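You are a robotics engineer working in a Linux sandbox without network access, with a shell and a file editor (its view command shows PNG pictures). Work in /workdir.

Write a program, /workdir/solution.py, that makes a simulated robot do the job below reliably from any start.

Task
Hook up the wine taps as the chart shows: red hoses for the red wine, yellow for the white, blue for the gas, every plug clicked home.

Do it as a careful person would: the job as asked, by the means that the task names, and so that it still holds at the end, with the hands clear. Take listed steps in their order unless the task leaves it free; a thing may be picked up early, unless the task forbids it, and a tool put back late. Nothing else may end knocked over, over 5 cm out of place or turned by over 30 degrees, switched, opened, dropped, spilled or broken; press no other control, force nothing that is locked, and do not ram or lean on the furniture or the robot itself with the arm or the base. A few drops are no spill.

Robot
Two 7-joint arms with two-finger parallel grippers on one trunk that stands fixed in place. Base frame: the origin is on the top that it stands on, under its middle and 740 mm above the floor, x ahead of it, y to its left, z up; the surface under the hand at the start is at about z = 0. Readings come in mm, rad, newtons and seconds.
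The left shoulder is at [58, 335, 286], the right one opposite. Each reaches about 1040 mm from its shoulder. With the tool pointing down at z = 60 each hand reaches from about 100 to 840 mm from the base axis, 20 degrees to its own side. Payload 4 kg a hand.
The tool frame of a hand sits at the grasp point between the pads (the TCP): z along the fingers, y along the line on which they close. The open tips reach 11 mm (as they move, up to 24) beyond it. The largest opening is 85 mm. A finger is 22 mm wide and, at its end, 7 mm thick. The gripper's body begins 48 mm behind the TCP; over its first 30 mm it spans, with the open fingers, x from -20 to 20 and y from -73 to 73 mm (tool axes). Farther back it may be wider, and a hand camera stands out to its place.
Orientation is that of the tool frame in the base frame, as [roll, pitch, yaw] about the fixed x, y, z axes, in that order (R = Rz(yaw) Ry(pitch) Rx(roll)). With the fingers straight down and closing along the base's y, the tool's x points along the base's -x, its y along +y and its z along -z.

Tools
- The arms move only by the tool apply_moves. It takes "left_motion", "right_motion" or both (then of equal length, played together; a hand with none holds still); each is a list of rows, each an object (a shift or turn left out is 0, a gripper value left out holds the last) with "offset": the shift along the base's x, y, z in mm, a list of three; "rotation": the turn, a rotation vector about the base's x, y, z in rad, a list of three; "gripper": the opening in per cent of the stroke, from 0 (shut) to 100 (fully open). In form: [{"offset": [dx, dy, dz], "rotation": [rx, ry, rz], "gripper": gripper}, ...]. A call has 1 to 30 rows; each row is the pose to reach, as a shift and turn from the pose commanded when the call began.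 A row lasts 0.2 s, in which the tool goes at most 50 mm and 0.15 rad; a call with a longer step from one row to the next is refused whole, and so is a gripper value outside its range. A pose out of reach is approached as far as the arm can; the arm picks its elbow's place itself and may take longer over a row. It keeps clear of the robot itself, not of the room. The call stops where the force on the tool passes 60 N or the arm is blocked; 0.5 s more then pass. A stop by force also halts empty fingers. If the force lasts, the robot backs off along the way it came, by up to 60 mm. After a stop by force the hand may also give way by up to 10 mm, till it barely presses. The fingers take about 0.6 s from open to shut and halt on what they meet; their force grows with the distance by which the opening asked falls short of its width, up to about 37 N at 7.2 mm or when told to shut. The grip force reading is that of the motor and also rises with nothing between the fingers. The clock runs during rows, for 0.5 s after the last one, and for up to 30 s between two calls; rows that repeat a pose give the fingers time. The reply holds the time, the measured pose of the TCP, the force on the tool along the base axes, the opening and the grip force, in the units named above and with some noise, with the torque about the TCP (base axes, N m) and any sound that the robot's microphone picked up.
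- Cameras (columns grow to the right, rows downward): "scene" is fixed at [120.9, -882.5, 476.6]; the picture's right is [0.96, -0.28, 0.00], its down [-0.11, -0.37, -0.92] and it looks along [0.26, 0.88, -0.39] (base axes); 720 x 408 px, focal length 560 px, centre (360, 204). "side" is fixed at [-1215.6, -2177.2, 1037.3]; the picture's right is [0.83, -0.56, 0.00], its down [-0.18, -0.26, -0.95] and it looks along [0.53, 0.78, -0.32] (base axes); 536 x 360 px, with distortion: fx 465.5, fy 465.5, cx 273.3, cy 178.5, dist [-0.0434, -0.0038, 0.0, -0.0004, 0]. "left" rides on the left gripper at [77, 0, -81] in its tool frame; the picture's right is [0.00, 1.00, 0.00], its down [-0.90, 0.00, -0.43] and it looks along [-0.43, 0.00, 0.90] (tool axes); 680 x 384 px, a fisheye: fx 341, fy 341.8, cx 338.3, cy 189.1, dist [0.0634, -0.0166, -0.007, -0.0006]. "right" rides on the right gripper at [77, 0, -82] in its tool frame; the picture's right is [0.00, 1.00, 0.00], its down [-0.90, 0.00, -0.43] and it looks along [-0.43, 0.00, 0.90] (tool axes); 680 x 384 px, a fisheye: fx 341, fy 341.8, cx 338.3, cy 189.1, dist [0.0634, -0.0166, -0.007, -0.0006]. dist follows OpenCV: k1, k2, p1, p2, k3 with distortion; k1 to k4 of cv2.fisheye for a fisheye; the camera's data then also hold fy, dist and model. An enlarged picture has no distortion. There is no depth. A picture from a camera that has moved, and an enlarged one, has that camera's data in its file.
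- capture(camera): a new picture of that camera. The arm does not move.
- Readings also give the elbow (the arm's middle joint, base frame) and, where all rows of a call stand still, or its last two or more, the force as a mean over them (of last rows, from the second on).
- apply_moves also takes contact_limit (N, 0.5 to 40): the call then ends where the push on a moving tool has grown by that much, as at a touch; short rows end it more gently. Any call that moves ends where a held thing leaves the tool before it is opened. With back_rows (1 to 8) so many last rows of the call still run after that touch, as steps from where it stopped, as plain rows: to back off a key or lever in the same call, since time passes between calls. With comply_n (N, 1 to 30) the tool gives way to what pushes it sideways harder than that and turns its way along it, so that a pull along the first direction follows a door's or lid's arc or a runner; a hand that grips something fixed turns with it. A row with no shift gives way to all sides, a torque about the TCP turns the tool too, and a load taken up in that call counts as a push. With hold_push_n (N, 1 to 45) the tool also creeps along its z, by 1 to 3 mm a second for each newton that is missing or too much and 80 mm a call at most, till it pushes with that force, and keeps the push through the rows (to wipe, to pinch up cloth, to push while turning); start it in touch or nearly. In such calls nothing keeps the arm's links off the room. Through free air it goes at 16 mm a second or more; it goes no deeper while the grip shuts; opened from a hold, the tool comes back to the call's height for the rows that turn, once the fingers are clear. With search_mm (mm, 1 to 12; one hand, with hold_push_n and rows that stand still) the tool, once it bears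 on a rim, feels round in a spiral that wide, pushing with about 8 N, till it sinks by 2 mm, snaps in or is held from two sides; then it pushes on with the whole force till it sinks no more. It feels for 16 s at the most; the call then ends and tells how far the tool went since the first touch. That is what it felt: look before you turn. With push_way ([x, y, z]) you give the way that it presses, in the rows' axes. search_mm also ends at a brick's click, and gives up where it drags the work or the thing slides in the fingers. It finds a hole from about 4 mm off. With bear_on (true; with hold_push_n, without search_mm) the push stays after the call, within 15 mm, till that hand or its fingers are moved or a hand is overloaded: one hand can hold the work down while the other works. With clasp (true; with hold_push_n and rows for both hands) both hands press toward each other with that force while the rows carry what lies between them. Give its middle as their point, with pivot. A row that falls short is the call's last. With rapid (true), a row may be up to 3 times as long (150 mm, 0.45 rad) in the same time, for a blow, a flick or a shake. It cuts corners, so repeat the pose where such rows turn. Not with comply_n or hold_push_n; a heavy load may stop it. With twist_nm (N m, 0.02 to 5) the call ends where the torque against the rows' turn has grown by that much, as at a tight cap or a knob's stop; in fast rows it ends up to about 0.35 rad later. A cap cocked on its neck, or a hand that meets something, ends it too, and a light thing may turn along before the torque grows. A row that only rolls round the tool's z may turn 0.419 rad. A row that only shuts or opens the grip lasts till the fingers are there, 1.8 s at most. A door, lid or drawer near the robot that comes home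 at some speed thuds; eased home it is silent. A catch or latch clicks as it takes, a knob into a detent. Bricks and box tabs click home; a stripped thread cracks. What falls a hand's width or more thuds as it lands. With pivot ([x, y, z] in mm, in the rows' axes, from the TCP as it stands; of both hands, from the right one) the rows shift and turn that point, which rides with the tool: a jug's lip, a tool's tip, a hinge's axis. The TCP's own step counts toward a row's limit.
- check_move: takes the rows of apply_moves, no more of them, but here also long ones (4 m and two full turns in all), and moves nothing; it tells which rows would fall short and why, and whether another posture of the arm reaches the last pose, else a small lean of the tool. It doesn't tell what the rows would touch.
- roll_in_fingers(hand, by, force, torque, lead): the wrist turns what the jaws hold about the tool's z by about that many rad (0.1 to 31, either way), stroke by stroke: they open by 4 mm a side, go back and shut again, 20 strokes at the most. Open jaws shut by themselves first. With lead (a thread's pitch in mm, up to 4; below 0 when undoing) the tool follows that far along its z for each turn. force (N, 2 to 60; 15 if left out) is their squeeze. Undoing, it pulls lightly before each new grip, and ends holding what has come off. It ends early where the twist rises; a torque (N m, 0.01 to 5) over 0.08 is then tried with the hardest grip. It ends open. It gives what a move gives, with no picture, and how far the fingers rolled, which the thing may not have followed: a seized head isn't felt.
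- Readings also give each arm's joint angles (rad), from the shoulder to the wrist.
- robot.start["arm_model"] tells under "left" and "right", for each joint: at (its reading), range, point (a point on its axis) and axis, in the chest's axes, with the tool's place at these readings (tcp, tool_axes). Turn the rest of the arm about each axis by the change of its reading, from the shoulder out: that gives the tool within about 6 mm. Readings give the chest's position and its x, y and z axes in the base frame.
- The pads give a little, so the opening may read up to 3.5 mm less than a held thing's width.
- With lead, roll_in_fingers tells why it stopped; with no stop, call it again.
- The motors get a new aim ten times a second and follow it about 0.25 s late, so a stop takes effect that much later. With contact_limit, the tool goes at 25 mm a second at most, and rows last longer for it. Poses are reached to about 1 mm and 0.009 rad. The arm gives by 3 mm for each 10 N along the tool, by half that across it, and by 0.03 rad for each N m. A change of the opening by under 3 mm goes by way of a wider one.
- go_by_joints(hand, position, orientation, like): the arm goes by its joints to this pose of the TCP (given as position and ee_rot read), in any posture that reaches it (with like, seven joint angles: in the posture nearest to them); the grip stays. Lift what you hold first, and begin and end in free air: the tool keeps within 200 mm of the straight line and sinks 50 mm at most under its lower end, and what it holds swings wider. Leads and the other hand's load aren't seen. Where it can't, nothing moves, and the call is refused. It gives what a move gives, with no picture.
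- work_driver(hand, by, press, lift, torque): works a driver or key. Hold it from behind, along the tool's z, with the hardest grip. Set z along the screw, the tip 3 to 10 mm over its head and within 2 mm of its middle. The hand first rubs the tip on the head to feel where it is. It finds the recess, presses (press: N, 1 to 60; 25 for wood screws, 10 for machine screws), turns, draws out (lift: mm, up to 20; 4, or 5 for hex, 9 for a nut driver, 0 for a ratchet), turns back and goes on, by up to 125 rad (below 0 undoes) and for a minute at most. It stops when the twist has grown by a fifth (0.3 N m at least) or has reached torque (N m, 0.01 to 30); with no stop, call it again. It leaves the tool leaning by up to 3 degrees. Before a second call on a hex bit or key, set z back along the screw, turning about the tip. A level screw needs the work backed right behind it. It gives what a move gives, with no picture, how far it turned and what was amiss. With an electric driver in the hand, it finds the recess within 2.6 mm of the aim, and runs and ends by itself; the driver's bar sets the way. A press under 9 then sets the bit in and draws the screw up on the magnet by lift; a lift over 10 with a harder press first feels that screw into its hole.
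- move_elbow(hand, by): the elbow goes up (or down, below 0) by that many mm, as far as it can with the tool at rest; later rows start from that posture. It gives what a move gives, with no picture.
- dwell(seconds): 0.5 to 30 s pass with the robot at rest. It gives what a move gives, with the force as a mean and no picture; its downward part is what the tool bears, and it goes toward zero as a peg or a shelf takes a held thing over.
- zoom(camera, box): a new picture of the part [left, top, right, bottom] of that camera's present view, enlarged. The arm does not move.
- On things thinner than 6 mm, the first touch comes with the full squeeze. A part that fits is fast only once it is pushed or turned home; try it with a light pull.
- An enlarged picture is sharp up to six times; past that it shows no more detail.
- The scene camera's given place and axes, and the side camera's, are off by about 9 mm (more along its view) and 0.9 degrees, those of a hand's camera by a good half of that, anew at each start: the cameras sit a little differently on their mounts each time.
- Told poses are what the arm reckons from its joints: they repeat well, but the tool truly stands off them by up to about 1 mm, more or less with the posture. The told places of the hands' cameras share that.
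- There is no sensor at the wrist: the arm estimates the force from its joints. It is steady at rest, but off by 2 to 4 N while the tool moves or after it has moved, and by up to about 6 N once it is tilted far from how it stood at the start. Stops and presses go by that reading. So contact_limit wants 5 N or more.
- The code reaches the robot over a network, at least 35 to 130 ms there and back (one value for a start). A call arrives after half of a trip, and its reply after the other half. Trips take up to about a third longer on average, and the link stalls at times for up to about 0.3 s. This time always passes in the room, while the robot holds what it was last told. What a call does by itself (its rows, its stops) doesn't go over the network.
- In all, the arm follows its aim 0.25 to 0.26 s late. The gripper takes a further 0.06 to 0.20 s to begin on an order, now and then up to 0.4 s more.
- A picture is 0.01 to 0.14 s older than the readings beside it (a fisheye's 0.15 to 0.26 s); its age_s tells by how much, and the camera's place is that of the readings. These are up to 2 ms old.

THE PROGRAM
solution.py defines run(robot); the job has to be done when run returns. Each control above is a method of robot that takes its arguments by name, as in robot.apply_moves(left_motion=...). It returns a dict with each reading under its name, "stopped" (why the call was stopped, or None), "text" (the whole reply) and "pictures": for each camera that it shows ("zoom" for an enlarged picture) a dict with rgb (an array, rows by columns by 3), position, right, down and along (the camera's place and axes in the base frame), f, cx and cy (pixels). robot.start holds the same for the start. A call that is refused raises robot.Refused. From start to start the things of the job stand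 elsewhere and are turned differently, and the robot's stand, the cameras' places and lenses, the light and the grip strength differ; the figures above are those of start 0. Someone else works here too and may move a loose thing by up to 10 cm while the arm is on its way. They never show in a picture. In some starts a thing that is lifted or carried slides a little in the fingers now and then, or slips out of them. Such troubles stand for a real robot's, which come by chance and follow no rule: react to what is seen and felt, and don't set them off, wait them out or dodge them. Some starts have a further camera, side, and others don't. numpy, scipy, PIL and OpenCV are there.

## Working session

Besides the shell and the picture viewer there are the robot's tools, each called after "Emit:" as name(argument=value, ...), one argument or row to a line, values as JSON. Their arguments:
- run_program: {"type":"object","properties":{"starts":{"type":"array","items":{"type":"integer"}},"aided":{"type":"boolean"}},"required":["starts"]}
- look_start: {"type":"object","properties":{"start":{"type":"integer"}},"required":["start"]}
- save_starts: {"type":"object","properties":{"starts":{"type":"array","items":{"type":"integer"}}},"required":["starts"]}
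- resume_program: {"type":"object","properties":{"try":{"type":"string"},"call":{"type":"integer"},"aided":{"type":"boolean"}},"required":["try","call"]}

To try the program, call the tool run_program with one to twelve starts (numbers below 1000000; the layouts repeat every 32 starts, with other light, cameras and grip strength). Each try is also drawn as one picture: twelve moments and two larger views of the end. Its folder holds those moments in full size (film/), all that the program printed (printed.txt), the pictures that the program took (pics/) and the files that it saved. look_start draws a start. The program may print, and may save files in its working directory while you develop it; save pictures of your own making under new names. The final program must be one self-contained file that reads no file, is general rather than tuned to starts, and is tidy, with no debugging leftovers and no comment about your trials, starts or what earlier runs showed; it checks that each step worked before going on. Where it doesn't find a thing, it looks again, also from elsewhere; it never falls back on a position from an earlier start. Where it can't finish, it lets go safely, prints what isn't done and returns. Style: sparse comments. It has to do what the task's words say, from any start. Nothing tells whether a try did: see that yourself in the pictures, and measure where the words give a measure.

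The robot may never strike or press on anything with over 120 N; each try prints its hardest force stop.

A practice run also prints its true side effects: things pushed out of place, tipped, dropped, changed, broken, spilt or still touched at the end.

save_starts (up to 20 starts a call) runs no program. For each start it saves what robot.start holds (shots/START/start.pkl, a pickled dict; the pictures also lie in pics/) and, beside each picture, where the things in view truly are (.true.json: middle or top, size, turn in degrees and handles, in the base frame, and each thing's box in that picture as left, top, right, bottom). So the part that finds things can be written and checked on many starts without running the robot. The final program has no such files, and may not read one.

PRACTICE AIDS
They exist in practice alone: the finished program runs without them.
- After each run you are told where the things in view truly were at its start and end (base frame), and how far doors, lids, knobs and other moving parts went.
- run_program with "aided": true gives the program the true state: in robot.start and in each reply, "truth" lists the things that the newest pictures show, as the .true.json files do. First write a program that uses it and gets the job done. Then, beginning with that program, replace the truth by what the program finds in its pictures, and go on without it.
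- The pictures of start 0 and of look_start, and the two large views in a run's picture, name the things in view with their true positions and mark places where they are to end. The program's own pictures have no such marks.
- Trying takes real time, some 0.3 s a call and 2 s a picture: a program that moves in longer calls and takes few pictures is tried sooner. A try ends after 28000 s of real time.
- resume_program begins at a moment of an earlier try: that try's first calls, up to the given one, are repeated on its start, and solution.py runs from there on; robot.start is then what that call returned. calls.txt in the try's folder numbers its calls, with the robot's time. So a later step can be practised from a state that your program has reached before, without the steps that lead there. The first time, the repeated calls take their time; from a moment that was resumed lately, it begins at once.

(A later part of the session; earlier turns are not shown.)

View /workdir/tmp/m.png

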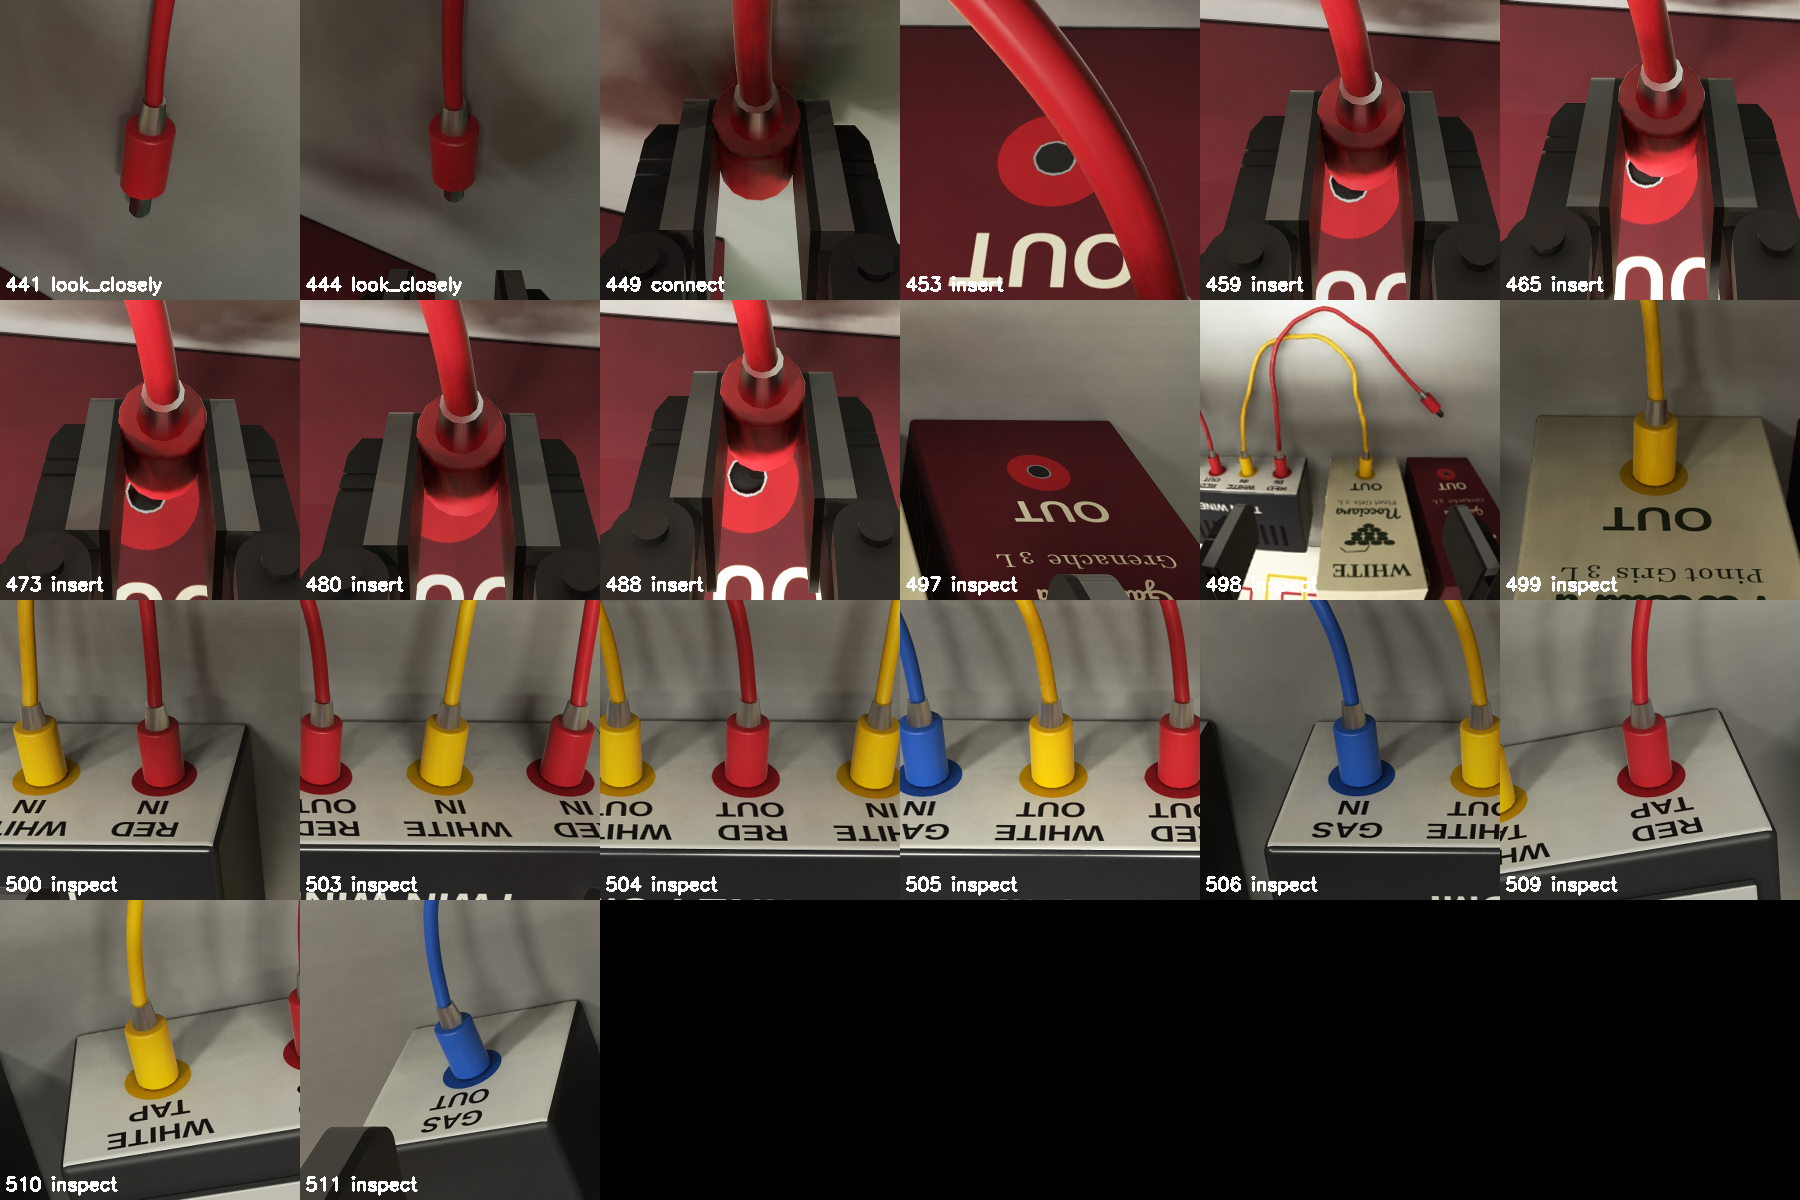

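```bash
cd /workdir; ls; wc -l src/*.py; cat src/a_head.py src/b_geom.py src/c_arms.py
```

```text
__pycache__
cam.py
exp1.py
exp2.py
exp3.py
exp4.py
kin.py
lib0.py
mk.sh
mkres.sh
off.py
pics
rings.py
runs
shots
solution.py
src
src_011
src_012
src_015
src_017
src_018
start0
tmp
   74 src/a_head.py
  100 src/b_geom.py
  116 src/c_arms.py
   72 src/d_view.py
  100 src/e_sockets.py
  271 src/f_plugs.py
  342 src/g_plan.py
  405 src/h_job.py
   64 src/harness.py
   40 src/x_survey.py
 1584 total
"""Hook up the wine taps: read the chart, then pick up each plug and click it into its socket."""
import functools
import itertools
from dataclasses import dataclass, replace

import cv2
import numpy as np
from scipy import ndimage
from scipy.optimize import least_squares
from scipy.spatial import KDTree
from scipy.spatial.transform import Rotation as Rot

# Lengths are in mm, headings and tilts in degrees.
COLOURS = ('red', 'yellow', 'blue')
SIDE = {'left': 1, 'right': -1}
UP = np.array([0.0, 0.0, 1.0])

SOCKET_Z, RING_R = 45.0, 13.5
BODY_R, BODY_HALF, CHAMFER = 8.4, 13.0, 0.7
NOSE, TAIL, SEATED = 26.5, 23.5, 13.5  # from the middle of a plug's body to its tip, its hose, its ring
SOCKETS = {'red': 4, 'yellow': 4, 'blue': 2}
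HOPELESS = 45.0  # cost of a traced line that is no hose
HOSE_LENGTH = {'red': 370.0, 'yellow': 370.0, 'blue': 410.0}

SHOULDER = np.array([60.0, 330.0, 285.7])
UPPER_ARM, FOREARM, WRIST = 420.8, 314.3, 309.5
FINGER_HALF, FINGER_REACH, STROKE = 11.0, 23.5, 85.0
BODY_OPENING, HOSE_OPENING = 23.0, 17.0
FREE = 24  # crowding, in square mm, that still lets the fingers down


class Setback(Exception):
    """A step did not work out; the caller looks again and tries anew."""


@dataclass(eq=False)
class Socket:
    colour: str
    centre: np.ndarray
    yaw: float = 0.0
    on_box: bool = False
    partner: 'Socket' = None
    filled: bool = False

    @property
    def axis(self):
        return heading(self.yaw)

    def plug(self, out=0.0, pitch=0.0):
        """The plug as it sits in this socket, or so far out of it and pitched about its tip."""
        tip = self.centre + (NOSE - SEATED - out) * self.axis
        return Plug(self.colour, tip - NOSE * heading(self.yaw, pitch), self.yaw, pitch, socket=self)


@dataclass(eq=False)
class Plug:
    colour: str
    centre: np.ndarray
    yaw: float
    pitch: float = 0.0
    socket: Socket = None
    mate: 'Plug' = None
    hose: np.ndarray = None
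    covered: np.ndarray = None
    doubtful: bool = False

    @property
    def axis(self):
        return heading(self.yaw, self.pitch)

    def at(self, along, across=0.0):
        return (self.centre + np.multiply.outer(along, self.axis)
                + np.multiply.outer(across, heading(self.yaw + 90)))


# ---------------------------------------------------------------- geometry and reach

def heading(yaw, pitch=0.0):
    a, b = np.radians([yaw, pitch])
    return np.array([np.cos(a) * np.cos(b), np.sin(a) * np.cos(b), np.sin(b)])


def wrapped(degrees):
    return (degrees + 180) % 360 - 180


def turn(axis, degrees):
    c, s = np.cos(np.radians(degrees)), np.sin(np.radians(degrees))
    i, j = (axis + 1) % 3, (axis + 2) % 3
    R = np.eye(3)
    R[i, i], R[i, j], R[j, i], R[j, j] = c, -s, s, c
    return R


def tool(yaw=0.0, tilt=0.0, roll=0.0):
    """Fingers down, then swung forward by tilt and rolled about the heading."""
    return turn(2, yaw) @ turn(0, roll) @ turn(1, 180 - tilt)


def pose(x, y, z, yaw=0.0, tilt=0.0, roll=0.0):
    return np.array([x, y, z], float), tool(yaw, tilt, roll)


def shifted(where, by):
    return where[0] + by, where[1]


def route(poses, step, swing=6.5):
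    """The poses after the first, filled in with short straight steps."""
    out = []
    for (p0, R0), (p1, R1) in zip(poses, poses[1:]):
        w = cv2.Rodrigues(R1 @ R0.T)[0].ravel()
        n = int(np.ceil(max(np.linalg.norm(p1 - p0) / step, np.degrees(np.linalg.norm(w)) / swing, 1)))
        out += [(p0 + (p1 - p0) * k / n, cv2.Rodrigues(w * k / n)[0] @ R0) for k in range(1, n + 1)]
    return out


def wrist(hand, where):
    return where[0] - WRIST * where[1][:, 2] - SHOULDER * [1, SIDE[hand], 1]


def within_reach(hand, where):
    return 250 < np.linalg.norm(wrist(hand, where)) < 728


def posture(hand, where, swivel=0.0):
    """Joint angles for a tool pose, with the elbow swivelled from straight up."""
    side, R, w = SIDE[hand], where[1], wrist(hand, where)
    bend = np.arccos(np.clip((w @ w - UPPER_ARM**2 - FOREARM**2) / (2 * UPPER_ARM * FOREARM), -1, 1))
    rise = np.arctan2(FOREARM * np.sin(bend), UPPER_ARM + FOREARM * np.cos(bend))
    azimuth, dip = np.degrees([np.arctan2(w[1], w[0]), np.arctan2(np.hypot(w[0], w[1]), w[2])])
    upper = turn(2, azimuth) @ turn(1, dip) @ turn(2, swivel) @ turn(1, -np.degrees(rise))
    lean = 1.0 if upper[2, 0] <= 0 else -1.0
    q1 = np.arctan2(lean * upper[1, 2], lean * upper[0, 2])
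    q2 = lean * np.arccos(np.clip(upper[2, 2], -1, 1))
    q3 = np.arctan2(lean * upper[2, 1], -lean * upper[2, 0])
    M = (upper @ turn(1, np.degrees(bend))).T @ R
    q5, q6, q7 = np.arctan2(M[1, 2], M[0, 2]), np.arccos(np.clip(M[2, 2], -1, 1)), np.arctan2(-M[2, 1], M[2, 0])
    return np.array([-side * q1, q2, side * q3, bend, side * q5, q6, side * q7])


def strain(hand, poses, swivel=0.0):
    """How near a path comes to the joints' limits: 0 is easy, infinite is out of reach."""
    q = np.array([posture(hand, w, swivel) for w in poses[:1] + route(poses, 60, 12)])
    margin = min((2.47 - q[:, 3].max()) * 1.5, q[:, 3].min() - 0.3, q[:, 5].min() - 0.17,
                 1.98 - q[:, 5].max(), 2.9 - np.abs(q[:, [4, 6]]).max(), 0.95 - np.abs(q[:, 2]).max())
    if margin <= 0 or (len(q) > 1 and np.abs(np.diff(q[:, 6])).max() > 2):
        return np.inf
    return max(0.0, 1 - margin / 0.35) ** 2


def waypoints(hand, start, goal):
    """Poses on the straight way that keep a wide swing by the joints from bulging forward."""
    (p0, R0), (p1, R1) = start, goal
    azimuths = [np.arctan2(*wrist(hand, where)[1::-1]) for where in (start, goal)]
    rolls = [posture(hand, where)[6] for where in (start, goal)]
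    lean = Rot.align_vectors(R1[None, :, 2], R0[None, :, 2])[0].as_rotvec()
    for t in np.linspace(0, 1, 2 + int(np.ptp(azimuths) / 0.65))[1:-1]:
        p, R = p0 + t * (p1 - p0), cv2.Rodrigues(t * lean)[0] @ R0
        roll = np.interp(t, [0, 1], rolls) - posture(hand, (p, R))[6]
        yield p, R @ turn(2, SIDE[hand] * np.degrees(roll))


def hand_outline(opening):
    """Points on the outside of a hand, its camera and its wrist, in the tool frame."""
    blocks = [((-FINGER_HALF, FINGER_HALF), opening / 2 + 7, (FINGER_REACH, FINGER_REACH)),
              ((-FINGER_HALF, FINGER_HALF), opening / 2 + 13, (17, -14)),
              ((-15, 15), opening / 2 + 34, (-18, -30)), ((-20, 20), 72, (-55, -80)),
              ((-54, -30), 16, (-80, -124)), ((65, 98), 20, (-78, -118)), ((40, 80), 55, (-125, -180))]
    points = [(x, y, z) for xs, half, zs in blocks for x in xs for y in (-half, 0, half) for z in zs]
    points += [(r * np.cos(a), r * np.sin(a), z) for r, z in ((38, -97), (38, -170), (45, -240), (55, -320))
               for a in np.arange(8) * np.pi / 4]
    return np.array(points, float)


# ---------------------------------------------------------------- arms

class Arms:
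    """Moves to absolute poses and takes pictures with the hands' cameras."""

    def __init__(self, robot):
        self.robot = robot
        self.readings = dict(robot.start)
        self.aim = {hand: self.pose(hand) for hand in SIDE}
        self.mount = {hand: np.zeros(6) for hand in SIDE}
        self.heard = []
        self.still = False

    def call(self, name, **arguments):
        try:
            reply = getattr(self.robot, name)(**arguments)
        except self.robot.Refused as refusal:
            raise Setback(f'{name} was refused: {refusal}') from None
        if name != 'check_move':
            self.readings.update(reply)
            self.heard += [line for line in reply['text'].splitlines() if line.startswith('heard')]
        return reply

    def pose(self, hand):
        return (np.array(self.readings[hand + '_position'], float),
                Rot.from_euler('xyz', self.readings[hand + '_ee_rot']).as_matrix())

    def width(self, hand):
        return self.readings[hand + '_grip_width']

    def is_upright(self, hand):
        joints = np.array(self.readings[hand + '_joint angles'])
        return np.abs(joints - posture(hand, self.pose(hand)))[3:].max() < 0.6

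    def rows(self, hand, poses):
        p0, R0 = self.aim[hand]
        return [{'offset': (p - p0).tolist(), 'rotation': Rot.from_matrix(R @ R0.T).as_rotvec().tolist()}
                for p, R in poses]

    def play(self, hand, rows, **options):
        self.still = False
        return self.call('apply_moves', **{hand + '_motion': rows}, **options)

    def try_move(self, hand, *poses, step=40.0, opening=None, **options):
        """Go through the poses; returns why the hand did not get there, or None."""
        path = route([self.aim[hand], *poses], step)
        for k in range(0, len(path), 24):
            part = path[k:k + 24]
            rows = self.rows(hand, part)
            if opening is not None:
                rows[0]['gripper'] = min(100.0, 100 * opening / STROKE)
            stopped = self.play(hand, rows, **options)['stopped']
            if stopped or np.linalg.norm(self.pose(hand)[0] - part[-1][0]) > 8:
                self.aim[hand] = self.pose(hand)
                return stopped or 'the arm fell short'
            self.aim[hand] = part[-1]
        return None

    def move(self, hand, *poses, **options):
        stopped = self.try_move(hand, *poses, **options)
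        if stopped:
            raise Setback(stopped)

    def settle(self, hand, where, within=0.6):
        """Go to a pose and trim away what the readings say is left over."""
        self.move(hand, where, step=15)
        for _ in range(3):
            error = where[0] - self.pose(hand)[0]
            if np.linalg.norm(error) < within:
                break
            self.move(hand, shifted(self.aim[hand], 0.8 * error))

    def can_follow(self, hand, poses):
        reply = self.call('check_move', **{hand + '_motion': self.rows(hand, poses)})
        return 'fall short' not in reply['text']

    def swing_to(self, hand, goal, swivel=0.0):
        self.still = False
        for where in [*(w for w in waypoints(hand, self.aim[hand], goal) if within_reach(hand, w)), goal]:
            reply = self.call('go_by_joints', hand=hand, position=where[0].tolist(),
                              orientation=Rot.from_matrix(where[1]).as_euler('xyz').tolist(),
                              like=posture(hand, where, swivel * (where is goal)).tolist())
            arrived = not reply['stopped'] and np.linalg.norm(self.pose(hand)[0] - where[0]) < 8
            self.aim[hand] = where if arrived else self.pose(hand)
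            if not arrived:
                raise Setback(reply['stopped'] or 'the arm fell short')

    def grip(self, hand, opening):
        self.play(hand, [{'gripper': min(100.0, 100 * opening / STROKE)}])
        return self.width(hand)

    def look(self, hand, at=None, span=None):
        """A picture of the hand's camera, or an enlargement span mm wide around a point."""
        if not self.still:
            self.call('dwell', seconds=0.5)
            self.still = True
        if at is None:
            return View(self.call('capture', camera=hand)['pictures'][hand], self.mount[hand])
        view = self.view_from(hand, self.pose(hand))
        size = np.array(view.rgb.shape[1::-1])
        half = np.clip(view.f[0] * span / np.linalg.norm(at - view.p) / 2, 55, size[1] / 2)
        middle = np.clip(view.project(at), half, size - half)
        box = [int(round(v)) for v in (*(middle - half), *(middle + half))]
        return View(self.call('zoom', camera=hand, box=box)['pictures']['zoom'], self.mount[hand])

    def view_from(self, hand, where):
        """The hand's camera as it would stand at a tool pose; only its geometry holds."""
        start = self.robot.start
        picture = dict(start['pictures'][hand])
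        R = where[1] @ Rot.from_euler('xyz', start[hand + '_ee_rot']).as_matrix().T
        picture['position'] = where[0] + R @ (np.array(picture['position']) - start[hand + '_position'])
        for axis in ('right', 'down', 'along'):
            picture[axis] = R @ np.array(picture[axis])
        return View(picture, self.mount[hand])
```

```bash
cd /workdir; cat src/d_view.py src/e_sockets.py
```

```text
# ---------------------------------------------------------------- pictures

class View:
    """A picture with its camera; mount corrects the camera's told place and axes."""

    def __init__(self, picture, mount):
        self.rgb = np.asarray(picture['rgb'])
        self.f = np.array([picture['f'], picture.get('fy', picture['f'])], float)
        self.c = np.array([picture['cx'], picture['cy']], float) - 0.5
        self.k = np.array(picture['dist'], float) if picture.get('model') == 'fisheye' else None
        self.told_p = np.array(picture['position'], float)
        self.told_R = np.column_stack([picture['right'], picture['down'], picture['along']]).astype(float)
        self.remount(mount)

    def remount(self, mount):
        self.p = self.told_p + self.told_R @ mount[:3]
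        self.R = self.told_R @ cv2.Rodrigues(np.radians(mount[3:]))[0]

    def bent(self, angle):
        return angle * (1 + angle**2 * np.polyval(self.k[::-1], angle**2))

    def project(self, points):
        q = (np.asarray(points, float) - self.p) @ self.R
        if self.k is None:
            return q[..., :2] / np.maximum(q[..., 2:], 1.0) * self.f + self.c
        r = np.maximum(np.hypot(q[..., 0], q[..., 1]), 1e-9)
        angle = np.arctan2(r, q[..., 2])
        return q[..., :2] * (np.where(angle < 1.25, self.bent(angle), 9) / r)[..., None] * self.f + self.c

    def ray(self, pixels):
        xy = (np.asarray(pixels, float) - self.c) / self.f
        if self.k is not None:
            r = np.maximum(np.hypot(xy[..., 0], xy[..., 1]), 1e-9)
            angles = np.linspace(0, 1.25, 2000)
            xy = xy * (np.tan(np.interp(r, self.bent(angles), angles)) / r)[..., None]
        return np.concatenate([xy, np.ones_like(xy[..., :1])], -1) @ self.R.T

    def hit(self, pixels, point, normal=UP):
        d = self.ray(pixels)
        return self.p + d * (((point - self.p) @ normal) / (d @ normal))[..., None]

    def pick(self, pixels, image=None):
        pixels = np.asarray(pixels, np.float32)
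        return cv2.remap(self.rgb if image is None else image, pixels[..., 0], pixels[..., 1], cv2.INTER_LINEAR)

    def sample(self, points):
        return self.pick(self.project(points))


def tint(rgb, colour):
    r, g, b = np.moveaxis(np.asarray(rgb, np.float32), -1, 0)
    if colour == 'red':
        return r - np.maximum(g, b) - np.abs(g - b)
    if colour == 'yellow':
        return np.minimum(r, 1.25 * g) - b - 2 * np.maximum(g - r, 0)
    return b - r - np.maximum(g - b, 0)


def painted(rgb, colour, strict=1.0):
    share = {'red': 0.38, 'yellow': 0.52, 'blue': 0.30}[colour] * strict
    return tint(rgb, colour) > share * np.asarray(rgb).max(-1) + 5


def falling_edge(profiles):
    """Where each column of profiles drops most, to a fraction of a row, and how steeply."""
    drop = -np.gradient(ndimage.gaussian_filter1d(np.maximum(profiles, 0), 2.5, axis=0, mode='nearest'), axis=0)
    peak = np.clip(drop.argmax(0), 5, len(drop) - 6)
    near = np.arange(-5, 6)[:, None]
    weight = np.maximum(drop[peak + near, np.arange(drop.shape[1])], 1e-6) ** 2
    return peak + (weight * near).sum(0) / weight.sum(0), drop.max(0)


# ---------------------------------------------------------------- sockets and chart

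def circle(radius, count, yaw=0.0):
    a = np.arange(count) * 2 * np.pi / count
    return np.multiply.outer(radius, np.outer(np.cos(a), heading(yaw + 90)) + np.outer(np.sin(a), UP))


def spot_rings(view, xs, ys):
    """Empty sockets: coloured rings round a dark hole, sought at the sockets' height."""
    x, y = np.meshgrid(xs, ys, indexing='ij')
    grid = np.dstack([x, y, np.full_like(x, SOCKET_Z)])
    hole = view.sample(grid)
    inner = np.array([view.sample(grid + d) for d in circle(9.3, 10)])
    outer = np.array([view.sample(grid + d) for d in circle(18.0, 10)])
    dark = hole.max(-1) < 0.65 * inner.max(-1).mean(0)
    found = []
    for colour in COLOURS:
        ring = tint(inner, colour)
        step = np.minimum(np.sort(ring - tint(outer, colour), 0)[2], np.sort(ring, 0)[2] - tint(hole, colour))
        score = step / (np.abs(ring.mean(0)) + 15) * dark * (painted(inner, colour).sum(0) >= 8)
        score = ndimage.gaussian_filter(np.maximum(score, 0), 0.7)
        peaks = (score > 0.12) & (score == ndimage.maximum_filter(score, 15))
        found += [Socket(colour, centre) for centre in grid[peaks]]
    return found


def fit_ring(view, socket, free_yaw=False):
    """Fit the ring's outer edge; returns the socket so found and the share of the edge that fits."""
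    radii = np.arange(8.0, 20.0, 0.1)
    centre, yaw = socket.centre, socket.yaw
    slack = 0.35 + 1.3 * np.linalg.norm(centre - view.p) / view.f[0]
    for _ in range(3):
        row, _ = falling_edge(tint(view.sample(centre + circle(radii, 90, yaw)), socket.colour))
        pixels = view.project(centre + (radii[0] + 0.1 * row)[:, None] * circle(1.0, 90, yaw))

        def misfit(v):
            middle = np.array([v[0], v[1], SOCKET_Z])
            edge = view.hit(pixels, middle, heading(v[3]))
            return np.append(np.linalg.norm(edge - middle, axis=1) - v[2],
                             (v[3] - socket.yaw) * (0.01 if free_yaw else 3.0))

        fit = least_squares(misfit, [*centre[:2], RING_R, yaw], loss='cauchy', f_scale=0.4 * slack)
        centre, yaw = np.array([*fit.x[:2], SOCKET_Z]), fit.x[3]
    share = (np.abs(fit.fun[:-1]) < slack).mean() if abs(fit.x[2] - RING_R) < 1.8 else 0.0
    return Socket(socket.colour, centre, yaw), share


def sight_rings(view):
    spots = spot_rings(view, np.arange(280.0, 540.0, 2), view.p[1] + np.arange(-300, 300, 1.5))
    fits = [fit_ring(view, spot) for spot in spots]
    return [(view, ring.colour, view.project(ring.centre)) for ring, share in fits if share > 0.8]


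def adjust(sightings):
    """Solve for the camera's mount and the sockets' places from many sightings of their rings."""
    sockets, index = [], []
    for view, colour, pixel in sightings:
        centre = view.hit(pixel, SOCKET_Z * UP)
        same = [k for k, s in enumerate(sockets) if s.colour == colour and np.linalg.norm(s.centre - centre) < 45]
        if not same:
            sockets.append(Socket(colour, centre))
        index.append(same[0] if same else len(sockets) - 1)
    views = {view for view, _, _ in sightings}

    def misfit(v):
        for view in views:
            view.remount(v[:6])
        places = np.column_stack([v[6:].reshape(-1, 2), np.full(len(sockets), SOCKET_Z)])
        errors = [view.project(places[k]) - pixel for (view, _, pixel), k in zip(sightings, index)]
        return np.concatenate([*errors, v[:3] * 0.03, v[3:6] * 0.5])

    guess = np.concatenate([np.zeros(6), *(s.centre[:2] for s in sockets)])
    fit = least_squares(misfit, guess, loss='soft_l1', f_scale=0.6)
    error = np.median(np.abs(misfit(fit.x)[:-6]))
    for socket, place in zip(sockets, fit.x[6:].reshape(-1, 2)):
        socket.centre = np.array([*place, SOCKET_Z])
    return fit.x[:6], sorted(sockets, key=lambda s: -s.centre[1]), error


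def read_chart(view, colours):
    """The pairs of places that the chart's lines join, counted from the left, or None."""
    paper = ndimage.median_filter(view.rgb[::4, ::4], (9, 9, 1)).astype(np.float32)
    bright = paper.min(-1) > 0.55 * np.percentile(paper.min(-1), 95)
    on_paper = cv2.resize(bright.astype(np.uint8), view.rgb.shape[1::-1]) > 0
    pairs = []
    for colour in COLOURS:
        places, ends = [k for k, other in enumerate(colours) if other == colour], []
        ink = ndimage.binary_opening(painted(view.rgb, colour) & on_paper)
        labels, count = ndimage.label(ndimage.distance_transform_edt(~ink) < 14)
        for label in range(1, count + 1):
            rows, columns = np.nonzero(ink & (labels == label))
            if np.ptp(columns) > 45 and np.ptp(rows) > 20 and len(rows) < 0.45 * np.ptp(columns) * np.ptp(rows):
                middle = (columns.min() + columns.max()) / 2
                ends += [(-columns[leg][rows[leg].argmax()], label) for leg in (columns < middle, columns >= middle)]
        lines = [label for _, label in sorted(ends)] if len(places) > 2 else [0, 0]
        if len(lines) != len(places):
            return None
        pairs += [(i, j) for (i, a), (j, b) in itertools.combinations(zip(places, lines), 2) if a == b]
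    return pairs
```

```bash
cd /workdir; cat src/f_plugs.py
```

```text
# ---------------------------------------------------------------- plugs and hoses

def patch(*ranges):
    return np.array(list(itertools.product(*ranges)), float)


class Top:
    """A picture laid flat on the table, a cell to the mm."""

    def __init__(self, view, middle, half):
        self.view = view
        self.corner = np.asarray(middle[:2]) - half
        cells = np.moveaxis(np.mgrid[:2 * half[0], :2 * half[1]], 0, -1) + self.corner
        pixels = view.project(np.dstack([cells, np.full(cells.shape[:2], BODY_R)]))
        self.unseen = ((pixels < 1) | (pixels > np.array(view.rgb.shape[1::-1]) - 2)).any(-1)
        self.unseen[[0, -1]] = self.unseen[:, [0, -1]] = True
        rgb = view.pick(pixels, cv2.GaussianBlur(view.rgb, (0, 0), 0.6))
        self.paint = {colour: painted(rgb, colour) & ~self.unseen for colour in COLOURS}
        self.any_paint = np.any(list(self.paint.values()), 0)
        self.depth = {colour: ndimage.distance_transform_edt(own) - ndimage.distance_transform_edt(~own)
                      for colour, own in self.paint.items()}
        self.hidden = {colour: self.unseen | ndimage.binary_dilation(self.any_paint & ~own, iterations=2)
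                       for colour, own in self.paint.items()}

    def read(self, image, points):
        cell = np.clip(np.rint(points[..., :2] - self.corner).astype(int), 0, np.array(image.shape) - 1)
        return image[cell[..., 0], cell[..., 1]]

    def flat(self, points):
        eye, points = self.view.p, np.asarray(points)
        return eye[:2] + (points[..., :2] - eye[:2]) * (eye[2] - BODY_R) / (eye[2] - points[..., 2:])

    def raised(self, cells, z):
        eye = self.view.p
        return eye + (np.insert(cells, 2, BODY_R, -1) - eye) * (eye[2] - z) / (eye[2] - BODY_R)

    def plugs(self, colour):
        """Thick bodies of a colour with a bare nose ahead and a bare ferrule and hose behind."""
        own = self.paint[colour]
        covered = np.where(own, 1.0, 0.6 * ndimage.binary_closing(self.any_paint, iterations=2))
        hose = np.maximum(ndimage.binary_dilation(own), 0.5 * (self.any_paint | self.unseen))
        share = ndimage.uniform_filter(own.astype(np.float32), 15)
        places = np.argwhere((share > 0.5) & (ndimage.uniform_filter(own.astype(np.float32), 45) < 0.7))
        places = places[places.sum(1) % 2 == 0] + self.corner
        parts = [(1.6, covered, patch(np.linspace(-11, 11, 7), np.linspace(-6.5, 6.5, 4))),
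                 (-0.5, own, patch(np.linspace(-11, 11, 4), (-12, 12))),
                 (-0.5, own, patch((17, 21), (-6, -2, 2, 6))),
                 (-0.5, own, patch((-17, -20), (-6, -2, 2, 6))),
                 (0.5, hose, patch(np.linspace(-27, -45, 7), (0,)))]
        yaws = np.arange(-180, 180, 4.0)
        scores = np.zeros((len(places), len(yaws)))
        for k, yaw in enumerate(yaws):
            for weight, image, spots in parts:
                scores[:, k] += weight * self.read(image, places[:, None] + spots @ turn(2, yaw)[:2, :2].T).mean(1)
        found = []
        while scores.size and scores.max() > 1.55:
            i, k = np.unravel_index(scores.argmax(), scores.shape)
            distance = np.linalg.norm(places - places[i], axis=1)
            alike = (scores > scores[i, k] - 0.08) & (distance < 6)[:, None] & (abs(wrapped(yaws - yaws[k])) < 25)
            rows, columns = np.nonzero(alike)
            yaw = wrapped(yaws[k] + wrapped(yaws[columns] - yaws[k]).mean())
            found.append((scores[i, k], Plug(colour, np.append(places[rows].mean(0), BODY_R), yaw)))
            scores[distance < 14] = 0
        return found

    def trace(self, plug, others):
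        """Follow the hose back from a plug: the cost and the line of the best way to each other plug, or to none."""
        depth = self.depth[plug.colour]
        miss = np.where(depth > 0, 0.4 * np.maximum(1 - depth / 2.5, 0), np.where(self.hidden[plug.colour], 0.4, 1.5))
        bends = np.array([-20, -11, -4, 0, 4, 11, 20])
        tails = [self.flat(other.at(-TAIL)) for other in others]
        yaws = plug.yaw + 180 + np.tile([-10.0, 0, 10], 3)
        lines = self.flat(plug.at(np.full(9, -TAIL), np.repeat([-2.0, 0, 2], 3)))[:, None]
        costs, best = np.zeros(9), {}
        for step in range(1, 115):
            parent = np.repeat(np.arange(len(costs)), len(bends))
            bend = np.tile(bends, len(costs))
            yaws = yaws[parent] + bend
            tips = lines[parent, -1] + 5 * np.column_stack([np.cos(np.radians(yaws)), np.sin(np.radians(yaws))])
            costs = costs[parent] + self.read(miss, tips) + (bend / 22) ** 2
            order = np.argsort(costs)
            key = np.rint(np.column_stack([tips / 2, yaws / 7])[order]) @ [1e6, 1e3, 1]
            keep = order[np.sort(np.unique(key, return_index=True)[1])[:500]]
            yaws, costs = yaws[keep], costs[keep]
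            lines = np.concatenate([lines[parent[keep]], tips[keep, None]], 1)
            if step == round((HOSE_LENGTH[plug.colour] + plug.centre[2] / 3) / 5):
                best[None] = costs[0], lines[0]
            for other, tail in zip(others, tails):
                there = (np.linalg.norm(lines[:, -1] - tail, axis=1) < 6) & (abs(wrapped(yaws - other.yaw)) < 30)
                if there.any():
                    k = there.argmax()
                    length = HOSE_LENGTH[plug.colour] + (plug.centre[2] + other.centre[2]) / 3
                    cost = costs[k] + max(0, abs(5 * step - length) - 22) / 5
                    if other not in best or cost < best[other][0]:
                        best[other] = cost, lines[k]
        return best

    def cover(self, plug):
        """The places where another colour lies across a hose or its plugs."""
        ends = [self.flat(end.at(np.arange(-TAIL, NOSE, 2.5))) for end in (plug, plug.mate)]
        line = np.concatenate([plug.hose, (plug.hose[1:] + plug.hose[:-1]) / 2, *ends])
        return line[np.any([self.read(self.paint[c], line) for c in COLOURS if c != plug.colour], 0)]


def relief(top, others, colour):
    """Points on all that a picture shows in a colour, each at the height at which the other pictures agree."""
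    heights = np.arange(4.0, 50, 2)
    cells = np.argwhere(top.paint[colour][::2, ::2]) * 2 + top.corner
    points = np.array([top.raised(cells, z) for z in heights])
    cost = np.zeros(points.shape[:2])
    for other in others:
        flat = other.flat(points)
        unlike = np.minimum(abs(other.read(other.depth[colour], flat) - top.read(top.depth[colour], cells)), 5)
        cost += np.where(other.read(other.hidden[colour], flat), 2.0, unlike)
    near = KDTree(cells).query(cells, 25, distance_upper_bound=9)[1]
    pooled = np.pad(cost, ((0, 0), (0, 1)))[:, near].sum(2) / (near < len(cells)).sum(1)
    return points[(pooled + 0.012 * heights[:, None]).argmin(0), np.arange(len(cells))]


def pair_up(tops, ends, count):
    """Tell which of the plugs of one colour share a hose; a hidden plug is added where its hose must end."""
    ways = {}
    for plug in ends:
        for top in tops:
            if abs(plug.centre[1] - top.view.p[1]) < 280:
                for other, way in top.trace(plug, [end for end in ends if end is not plug]).items():
                    if way[0] < ways.get((plug, other), (HOPELESS,))[0]:
                        ways[plug, other], ways[other, plug] = (*way, top), (way[0], way[1][::-1], top)

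    def join(a, b, line, top):
        a.mate, b.mate, a.hose, b.hose = b, a, line, line[::-1]
        a.covered = b.covered = top.cover(a)

    def cost(*pair):
        return ways.get(pair, (HOPELESS,))[0]

    def unlikeliness(pairs):
        """Loose hoses tend to lie in a narrow U."""
        gaps = [np.linalg.norm(a.centre - b.centre) for a, b in pairs if not (a.socket or b.socket)]
        return sum(cost(*pair) for pair in pairs) + sum(np.clip(gap - 120, 0, 60) / 15 for gap in gaps)

    pairings = sorted(itertools.combinations(itertools.combinations(ends, 2), len(ends) // 2), key=unlikeliness)
    best, *others = (pairs for pairs in pairings if len({*itertools.chain(*pairs)}) == 2 * len(pairs))
    for a, b in best:
        a.doubtful = b.doubtful = bool(others) and unlikeliness(others[0]) < unlikeliness(best) + 8
        if (a, b) in ways:
            join(a, b, *ways[a, b][1:])
    for plug in sorted(ends, key=lambda end: cost(end, None)):
        if plug in ends and not plug.mate and cost(plug, None) < HOPELESS / 2:
            _, line, top = ways[plug, None]
            dx, dy = line[-1] - line[-7]
            yaw = np.degrees(np.arctan2(dy, dx))
            hidden = Plug(plug.colour, np.append(line[-1], BODY_R) + TAIL * heading(yaw), yaw)
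            near = [end for end in ends if np.linalg.norm(hidden.centre - end.centre) < 25]
            if near and near[0] is not plug and not (near[0].mate or near[0].socket):
                hidden.centre = near[0].centre
                ends.remove(near.pop(0))
            if len(ends) < count and not near:
                dbg('HIDDEN', hidden.centre, round(yaw), ways[plug, None][0])
                ends.append(hidden)
                join(plug, hidden, line, top)
    single = [end for end in ends if not end.mate]
    if len(single) == 2 and len(ends) == count:
        single[0].mate, single[1].mate = single[::-1]
    dbg(ends and ends[0].colour, ' '.join(f'{p.centre.round()}{p.yaw:.0f}' for p in ends), ' '.join(f"{ends.index(a)}-{ends.index(b)}:{v[0]:.0f},{5*len(v[1])}{'*' if a.mate is b else ''}" for (a,b),v in ways.items() if a and b and ends.index(a)<ends.index(b))) if ends else 0


def is_left_end(plug):
    """Whether the plug lies left of its mate once both point ahead and the hose is a plain U."""
    if plug.hose is None:
        return plug.centre[1] > plug.mate.centre[1]
    dx, dy = np.diff(plug.hose, axis=0).T
    course = np.degrees(np.unwrap(np.arctan2(dy, dx)))
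    return course[-1] - course[0] + plug.yaw - plug.mate.yaw > 0


def rims(plug):
    a = np.arange(48) * np.pi / 24
    side = heading(plug.yaw + 90)
    rim = np.outer(np.cos(a), side) + np.outer(np.sin(a), np.cross(plug.axis, side))
    return np.concatenate([plug.at(end * (BODY_HALF - short)) + (BODY_R - CHAMFER + short) * rim
                           for end in (-1, 1) for short in (0, CHAMFER)])


def outline_edges(view, plug, reach):
    """Where the plug's colour ends, sought across the outline that its body should have."""
    hull = cv2.convexHull(view.project(rims(plug)).astype(np.float32))[:, 0]
    hull = np.vstack([hull, hull[:1]])
    arc = np.append(0, np.cumsum(np.linalg.norm(np.diff(hull, axis=0), axis=1)))
    points = np.column_stack([np.interp(np.linspace(0, arc[-1], 90, False), arc, c) for c in hull.T])
    normals = (np.roll(points, -1, 0) - np.roll(points, 1, 0))[:, ::-1] * [1, -1]
    normals /= np.linalg.norm(normals, axis=1)[:, None]
    normals *= np.sign(((points - points.mean(0)) * normals).sum())
    scale = view.f[0] / np.linalg.norm(plug.centre - view.p)
    steps = np.arange(-reach, reach, 0.1) * scale
    rgb = view.pick(points + steps[:, None, None] * normals)
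    row, steep = falling_edge(tint(rgb, plug.colour) / (rgb.max(-1) + 25.0))
    edges = points + np.interp(row, np.arange(len(steps)), steps)[:, None] * normals
    ferrule = view.project(plug.at(np.linspace(-TAIL, -BODY_HALF, 6)))
    bare = np.linalg.norm(points[:, None] - ferrule, axis=2).min(1) > 6 * scale
    return edges[bare & (steep > 0.3 * np.percentile(steep, 75))], scale


def fit_outline(views, plug, free, stages):
    """Fit the first so many of x, y, yaw, z and pitch; returns the plug and the share of its outline that fits."""
    ways = np.column_stack([f(np.arange(120) * np.pi / 60) for f in (np.cos, np.sin)])

    def placed(v):
        dx, dy, yaw, dz, pitch = np.append(v, np.zeros(5 - free))
        return replace(plug, centre=plug.centre + [dx, dy, dz], yaw=plug.yaw + yaw, pitch=plug.pitch + pitch)

    def misfit(v):
        gaps = [(edges @ ways.T - (view.project(rims(placed(v))) @ ways.T).max(0)).max(1) / scale
                for view, (edges, scale) in zip(views, sights)]
        return np.concatenate([*gaps, 0.03 * v])

    v = np.zeros(free)
    for reach, slack in stages:
        sights = [outline_edges(view, placed(v), reach) for view in views]
        fit = least_squares(misfit, v + 0.01, loss='cauchy', f_scale=slack, max_nfev=25)
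        v = fit.x
    return placed(v), (np.abs(fit.fun[:-free]) < 0.5).sum() / (80 * len(views))


def fit_level(views, plug):
    return fit_outline(views, plug, 3, ((7.0, 1.5), (3.5, 0.5), (2.0, 0.25)))


def fit_plug(views, plug):
    """The plug's pose from two close pictures; it may lie on the table, tip forward or rest on something."""
    best = None, 0.0
    for z in sorted((BODY_R, 17.0, 26.0, 35.0, 44.0), key=lambda z: abs(z - plug.centre[2])):
        guess = replace(plug, centre=views[0].hit(views[0].project(plug.centre), z * UP))
        found, share = fit_outline(views, fit_level(views, guess)[0], 5, ((3.5, 0.5), (2.0, 0.25)))
        if found.centre[2] < BODY_R + 2 and found.pitch < 4:
            dip = max(0.0, -found.pitch)
            centre = np.append(found.centre[:2], BODY_R + BODY_HALF * np.radians(dip))
            found, share = fit_level(views, replace(found, centre=centre, pitch=-dip))
        if share > best[1] and found.centre[2] > BODY_R - 3:
            best = found, share
        if best[1] > 0.65:
            break
    return best


def hose_offset(view, colour, spot, across):
    """How far to the side of a spot the nearest hose lies."""
    steps = np.arange(-14, 14, 0.25)
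    points = np.append(spot[:2], 4.0) + np.multiply.outer(steps, across)
    labels, count = ndimage.label(painted(view.sample(points[None]), colour)[0])
    middles = [steps[labels == k].mean() for k in range(1, count + 1) if 14 < (labels == k).sum() < 40]
    if not middles:
        raise Setback('the hose is not where it was')
    return min(middles, key=abs) * across


def sticks_out(view, socket):
    """How far a plug stands out of its socket, by its bare ferrule, or None if no plug shows there."""
    ring, share = fit_ring(view, socket)
    ring = ring if share > 0.35 else socket
    along, across = np.meshgrid(np.arange(-4.0, -42, -0.25), np.arange(-14.0, 15), indexing='ij')
    measures = []
    for lean in (-14, -7, 0, 7, 14):
        plug = Plug(socket.colour, ring.centre - SEATED * heading(ring.yaw + lean), ring.yaw + lean)
        own = painted(view.sample(plug.at(along, across) + 4.5 * UP), socket.colour, 0.8)
        middle = own[:, 13:16].mean(1) > 0.5
        rear = np.argmin(middle)
        if rear >= 12 and middle[rear + 8:rear + 28].mean() <= 0.3 and own[rear + 52:rear + 68].any(1).sum() >= 8:
            measures.append(-along[rear, 0] - BODY_HALF)
    return min(measures, default=None)
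```

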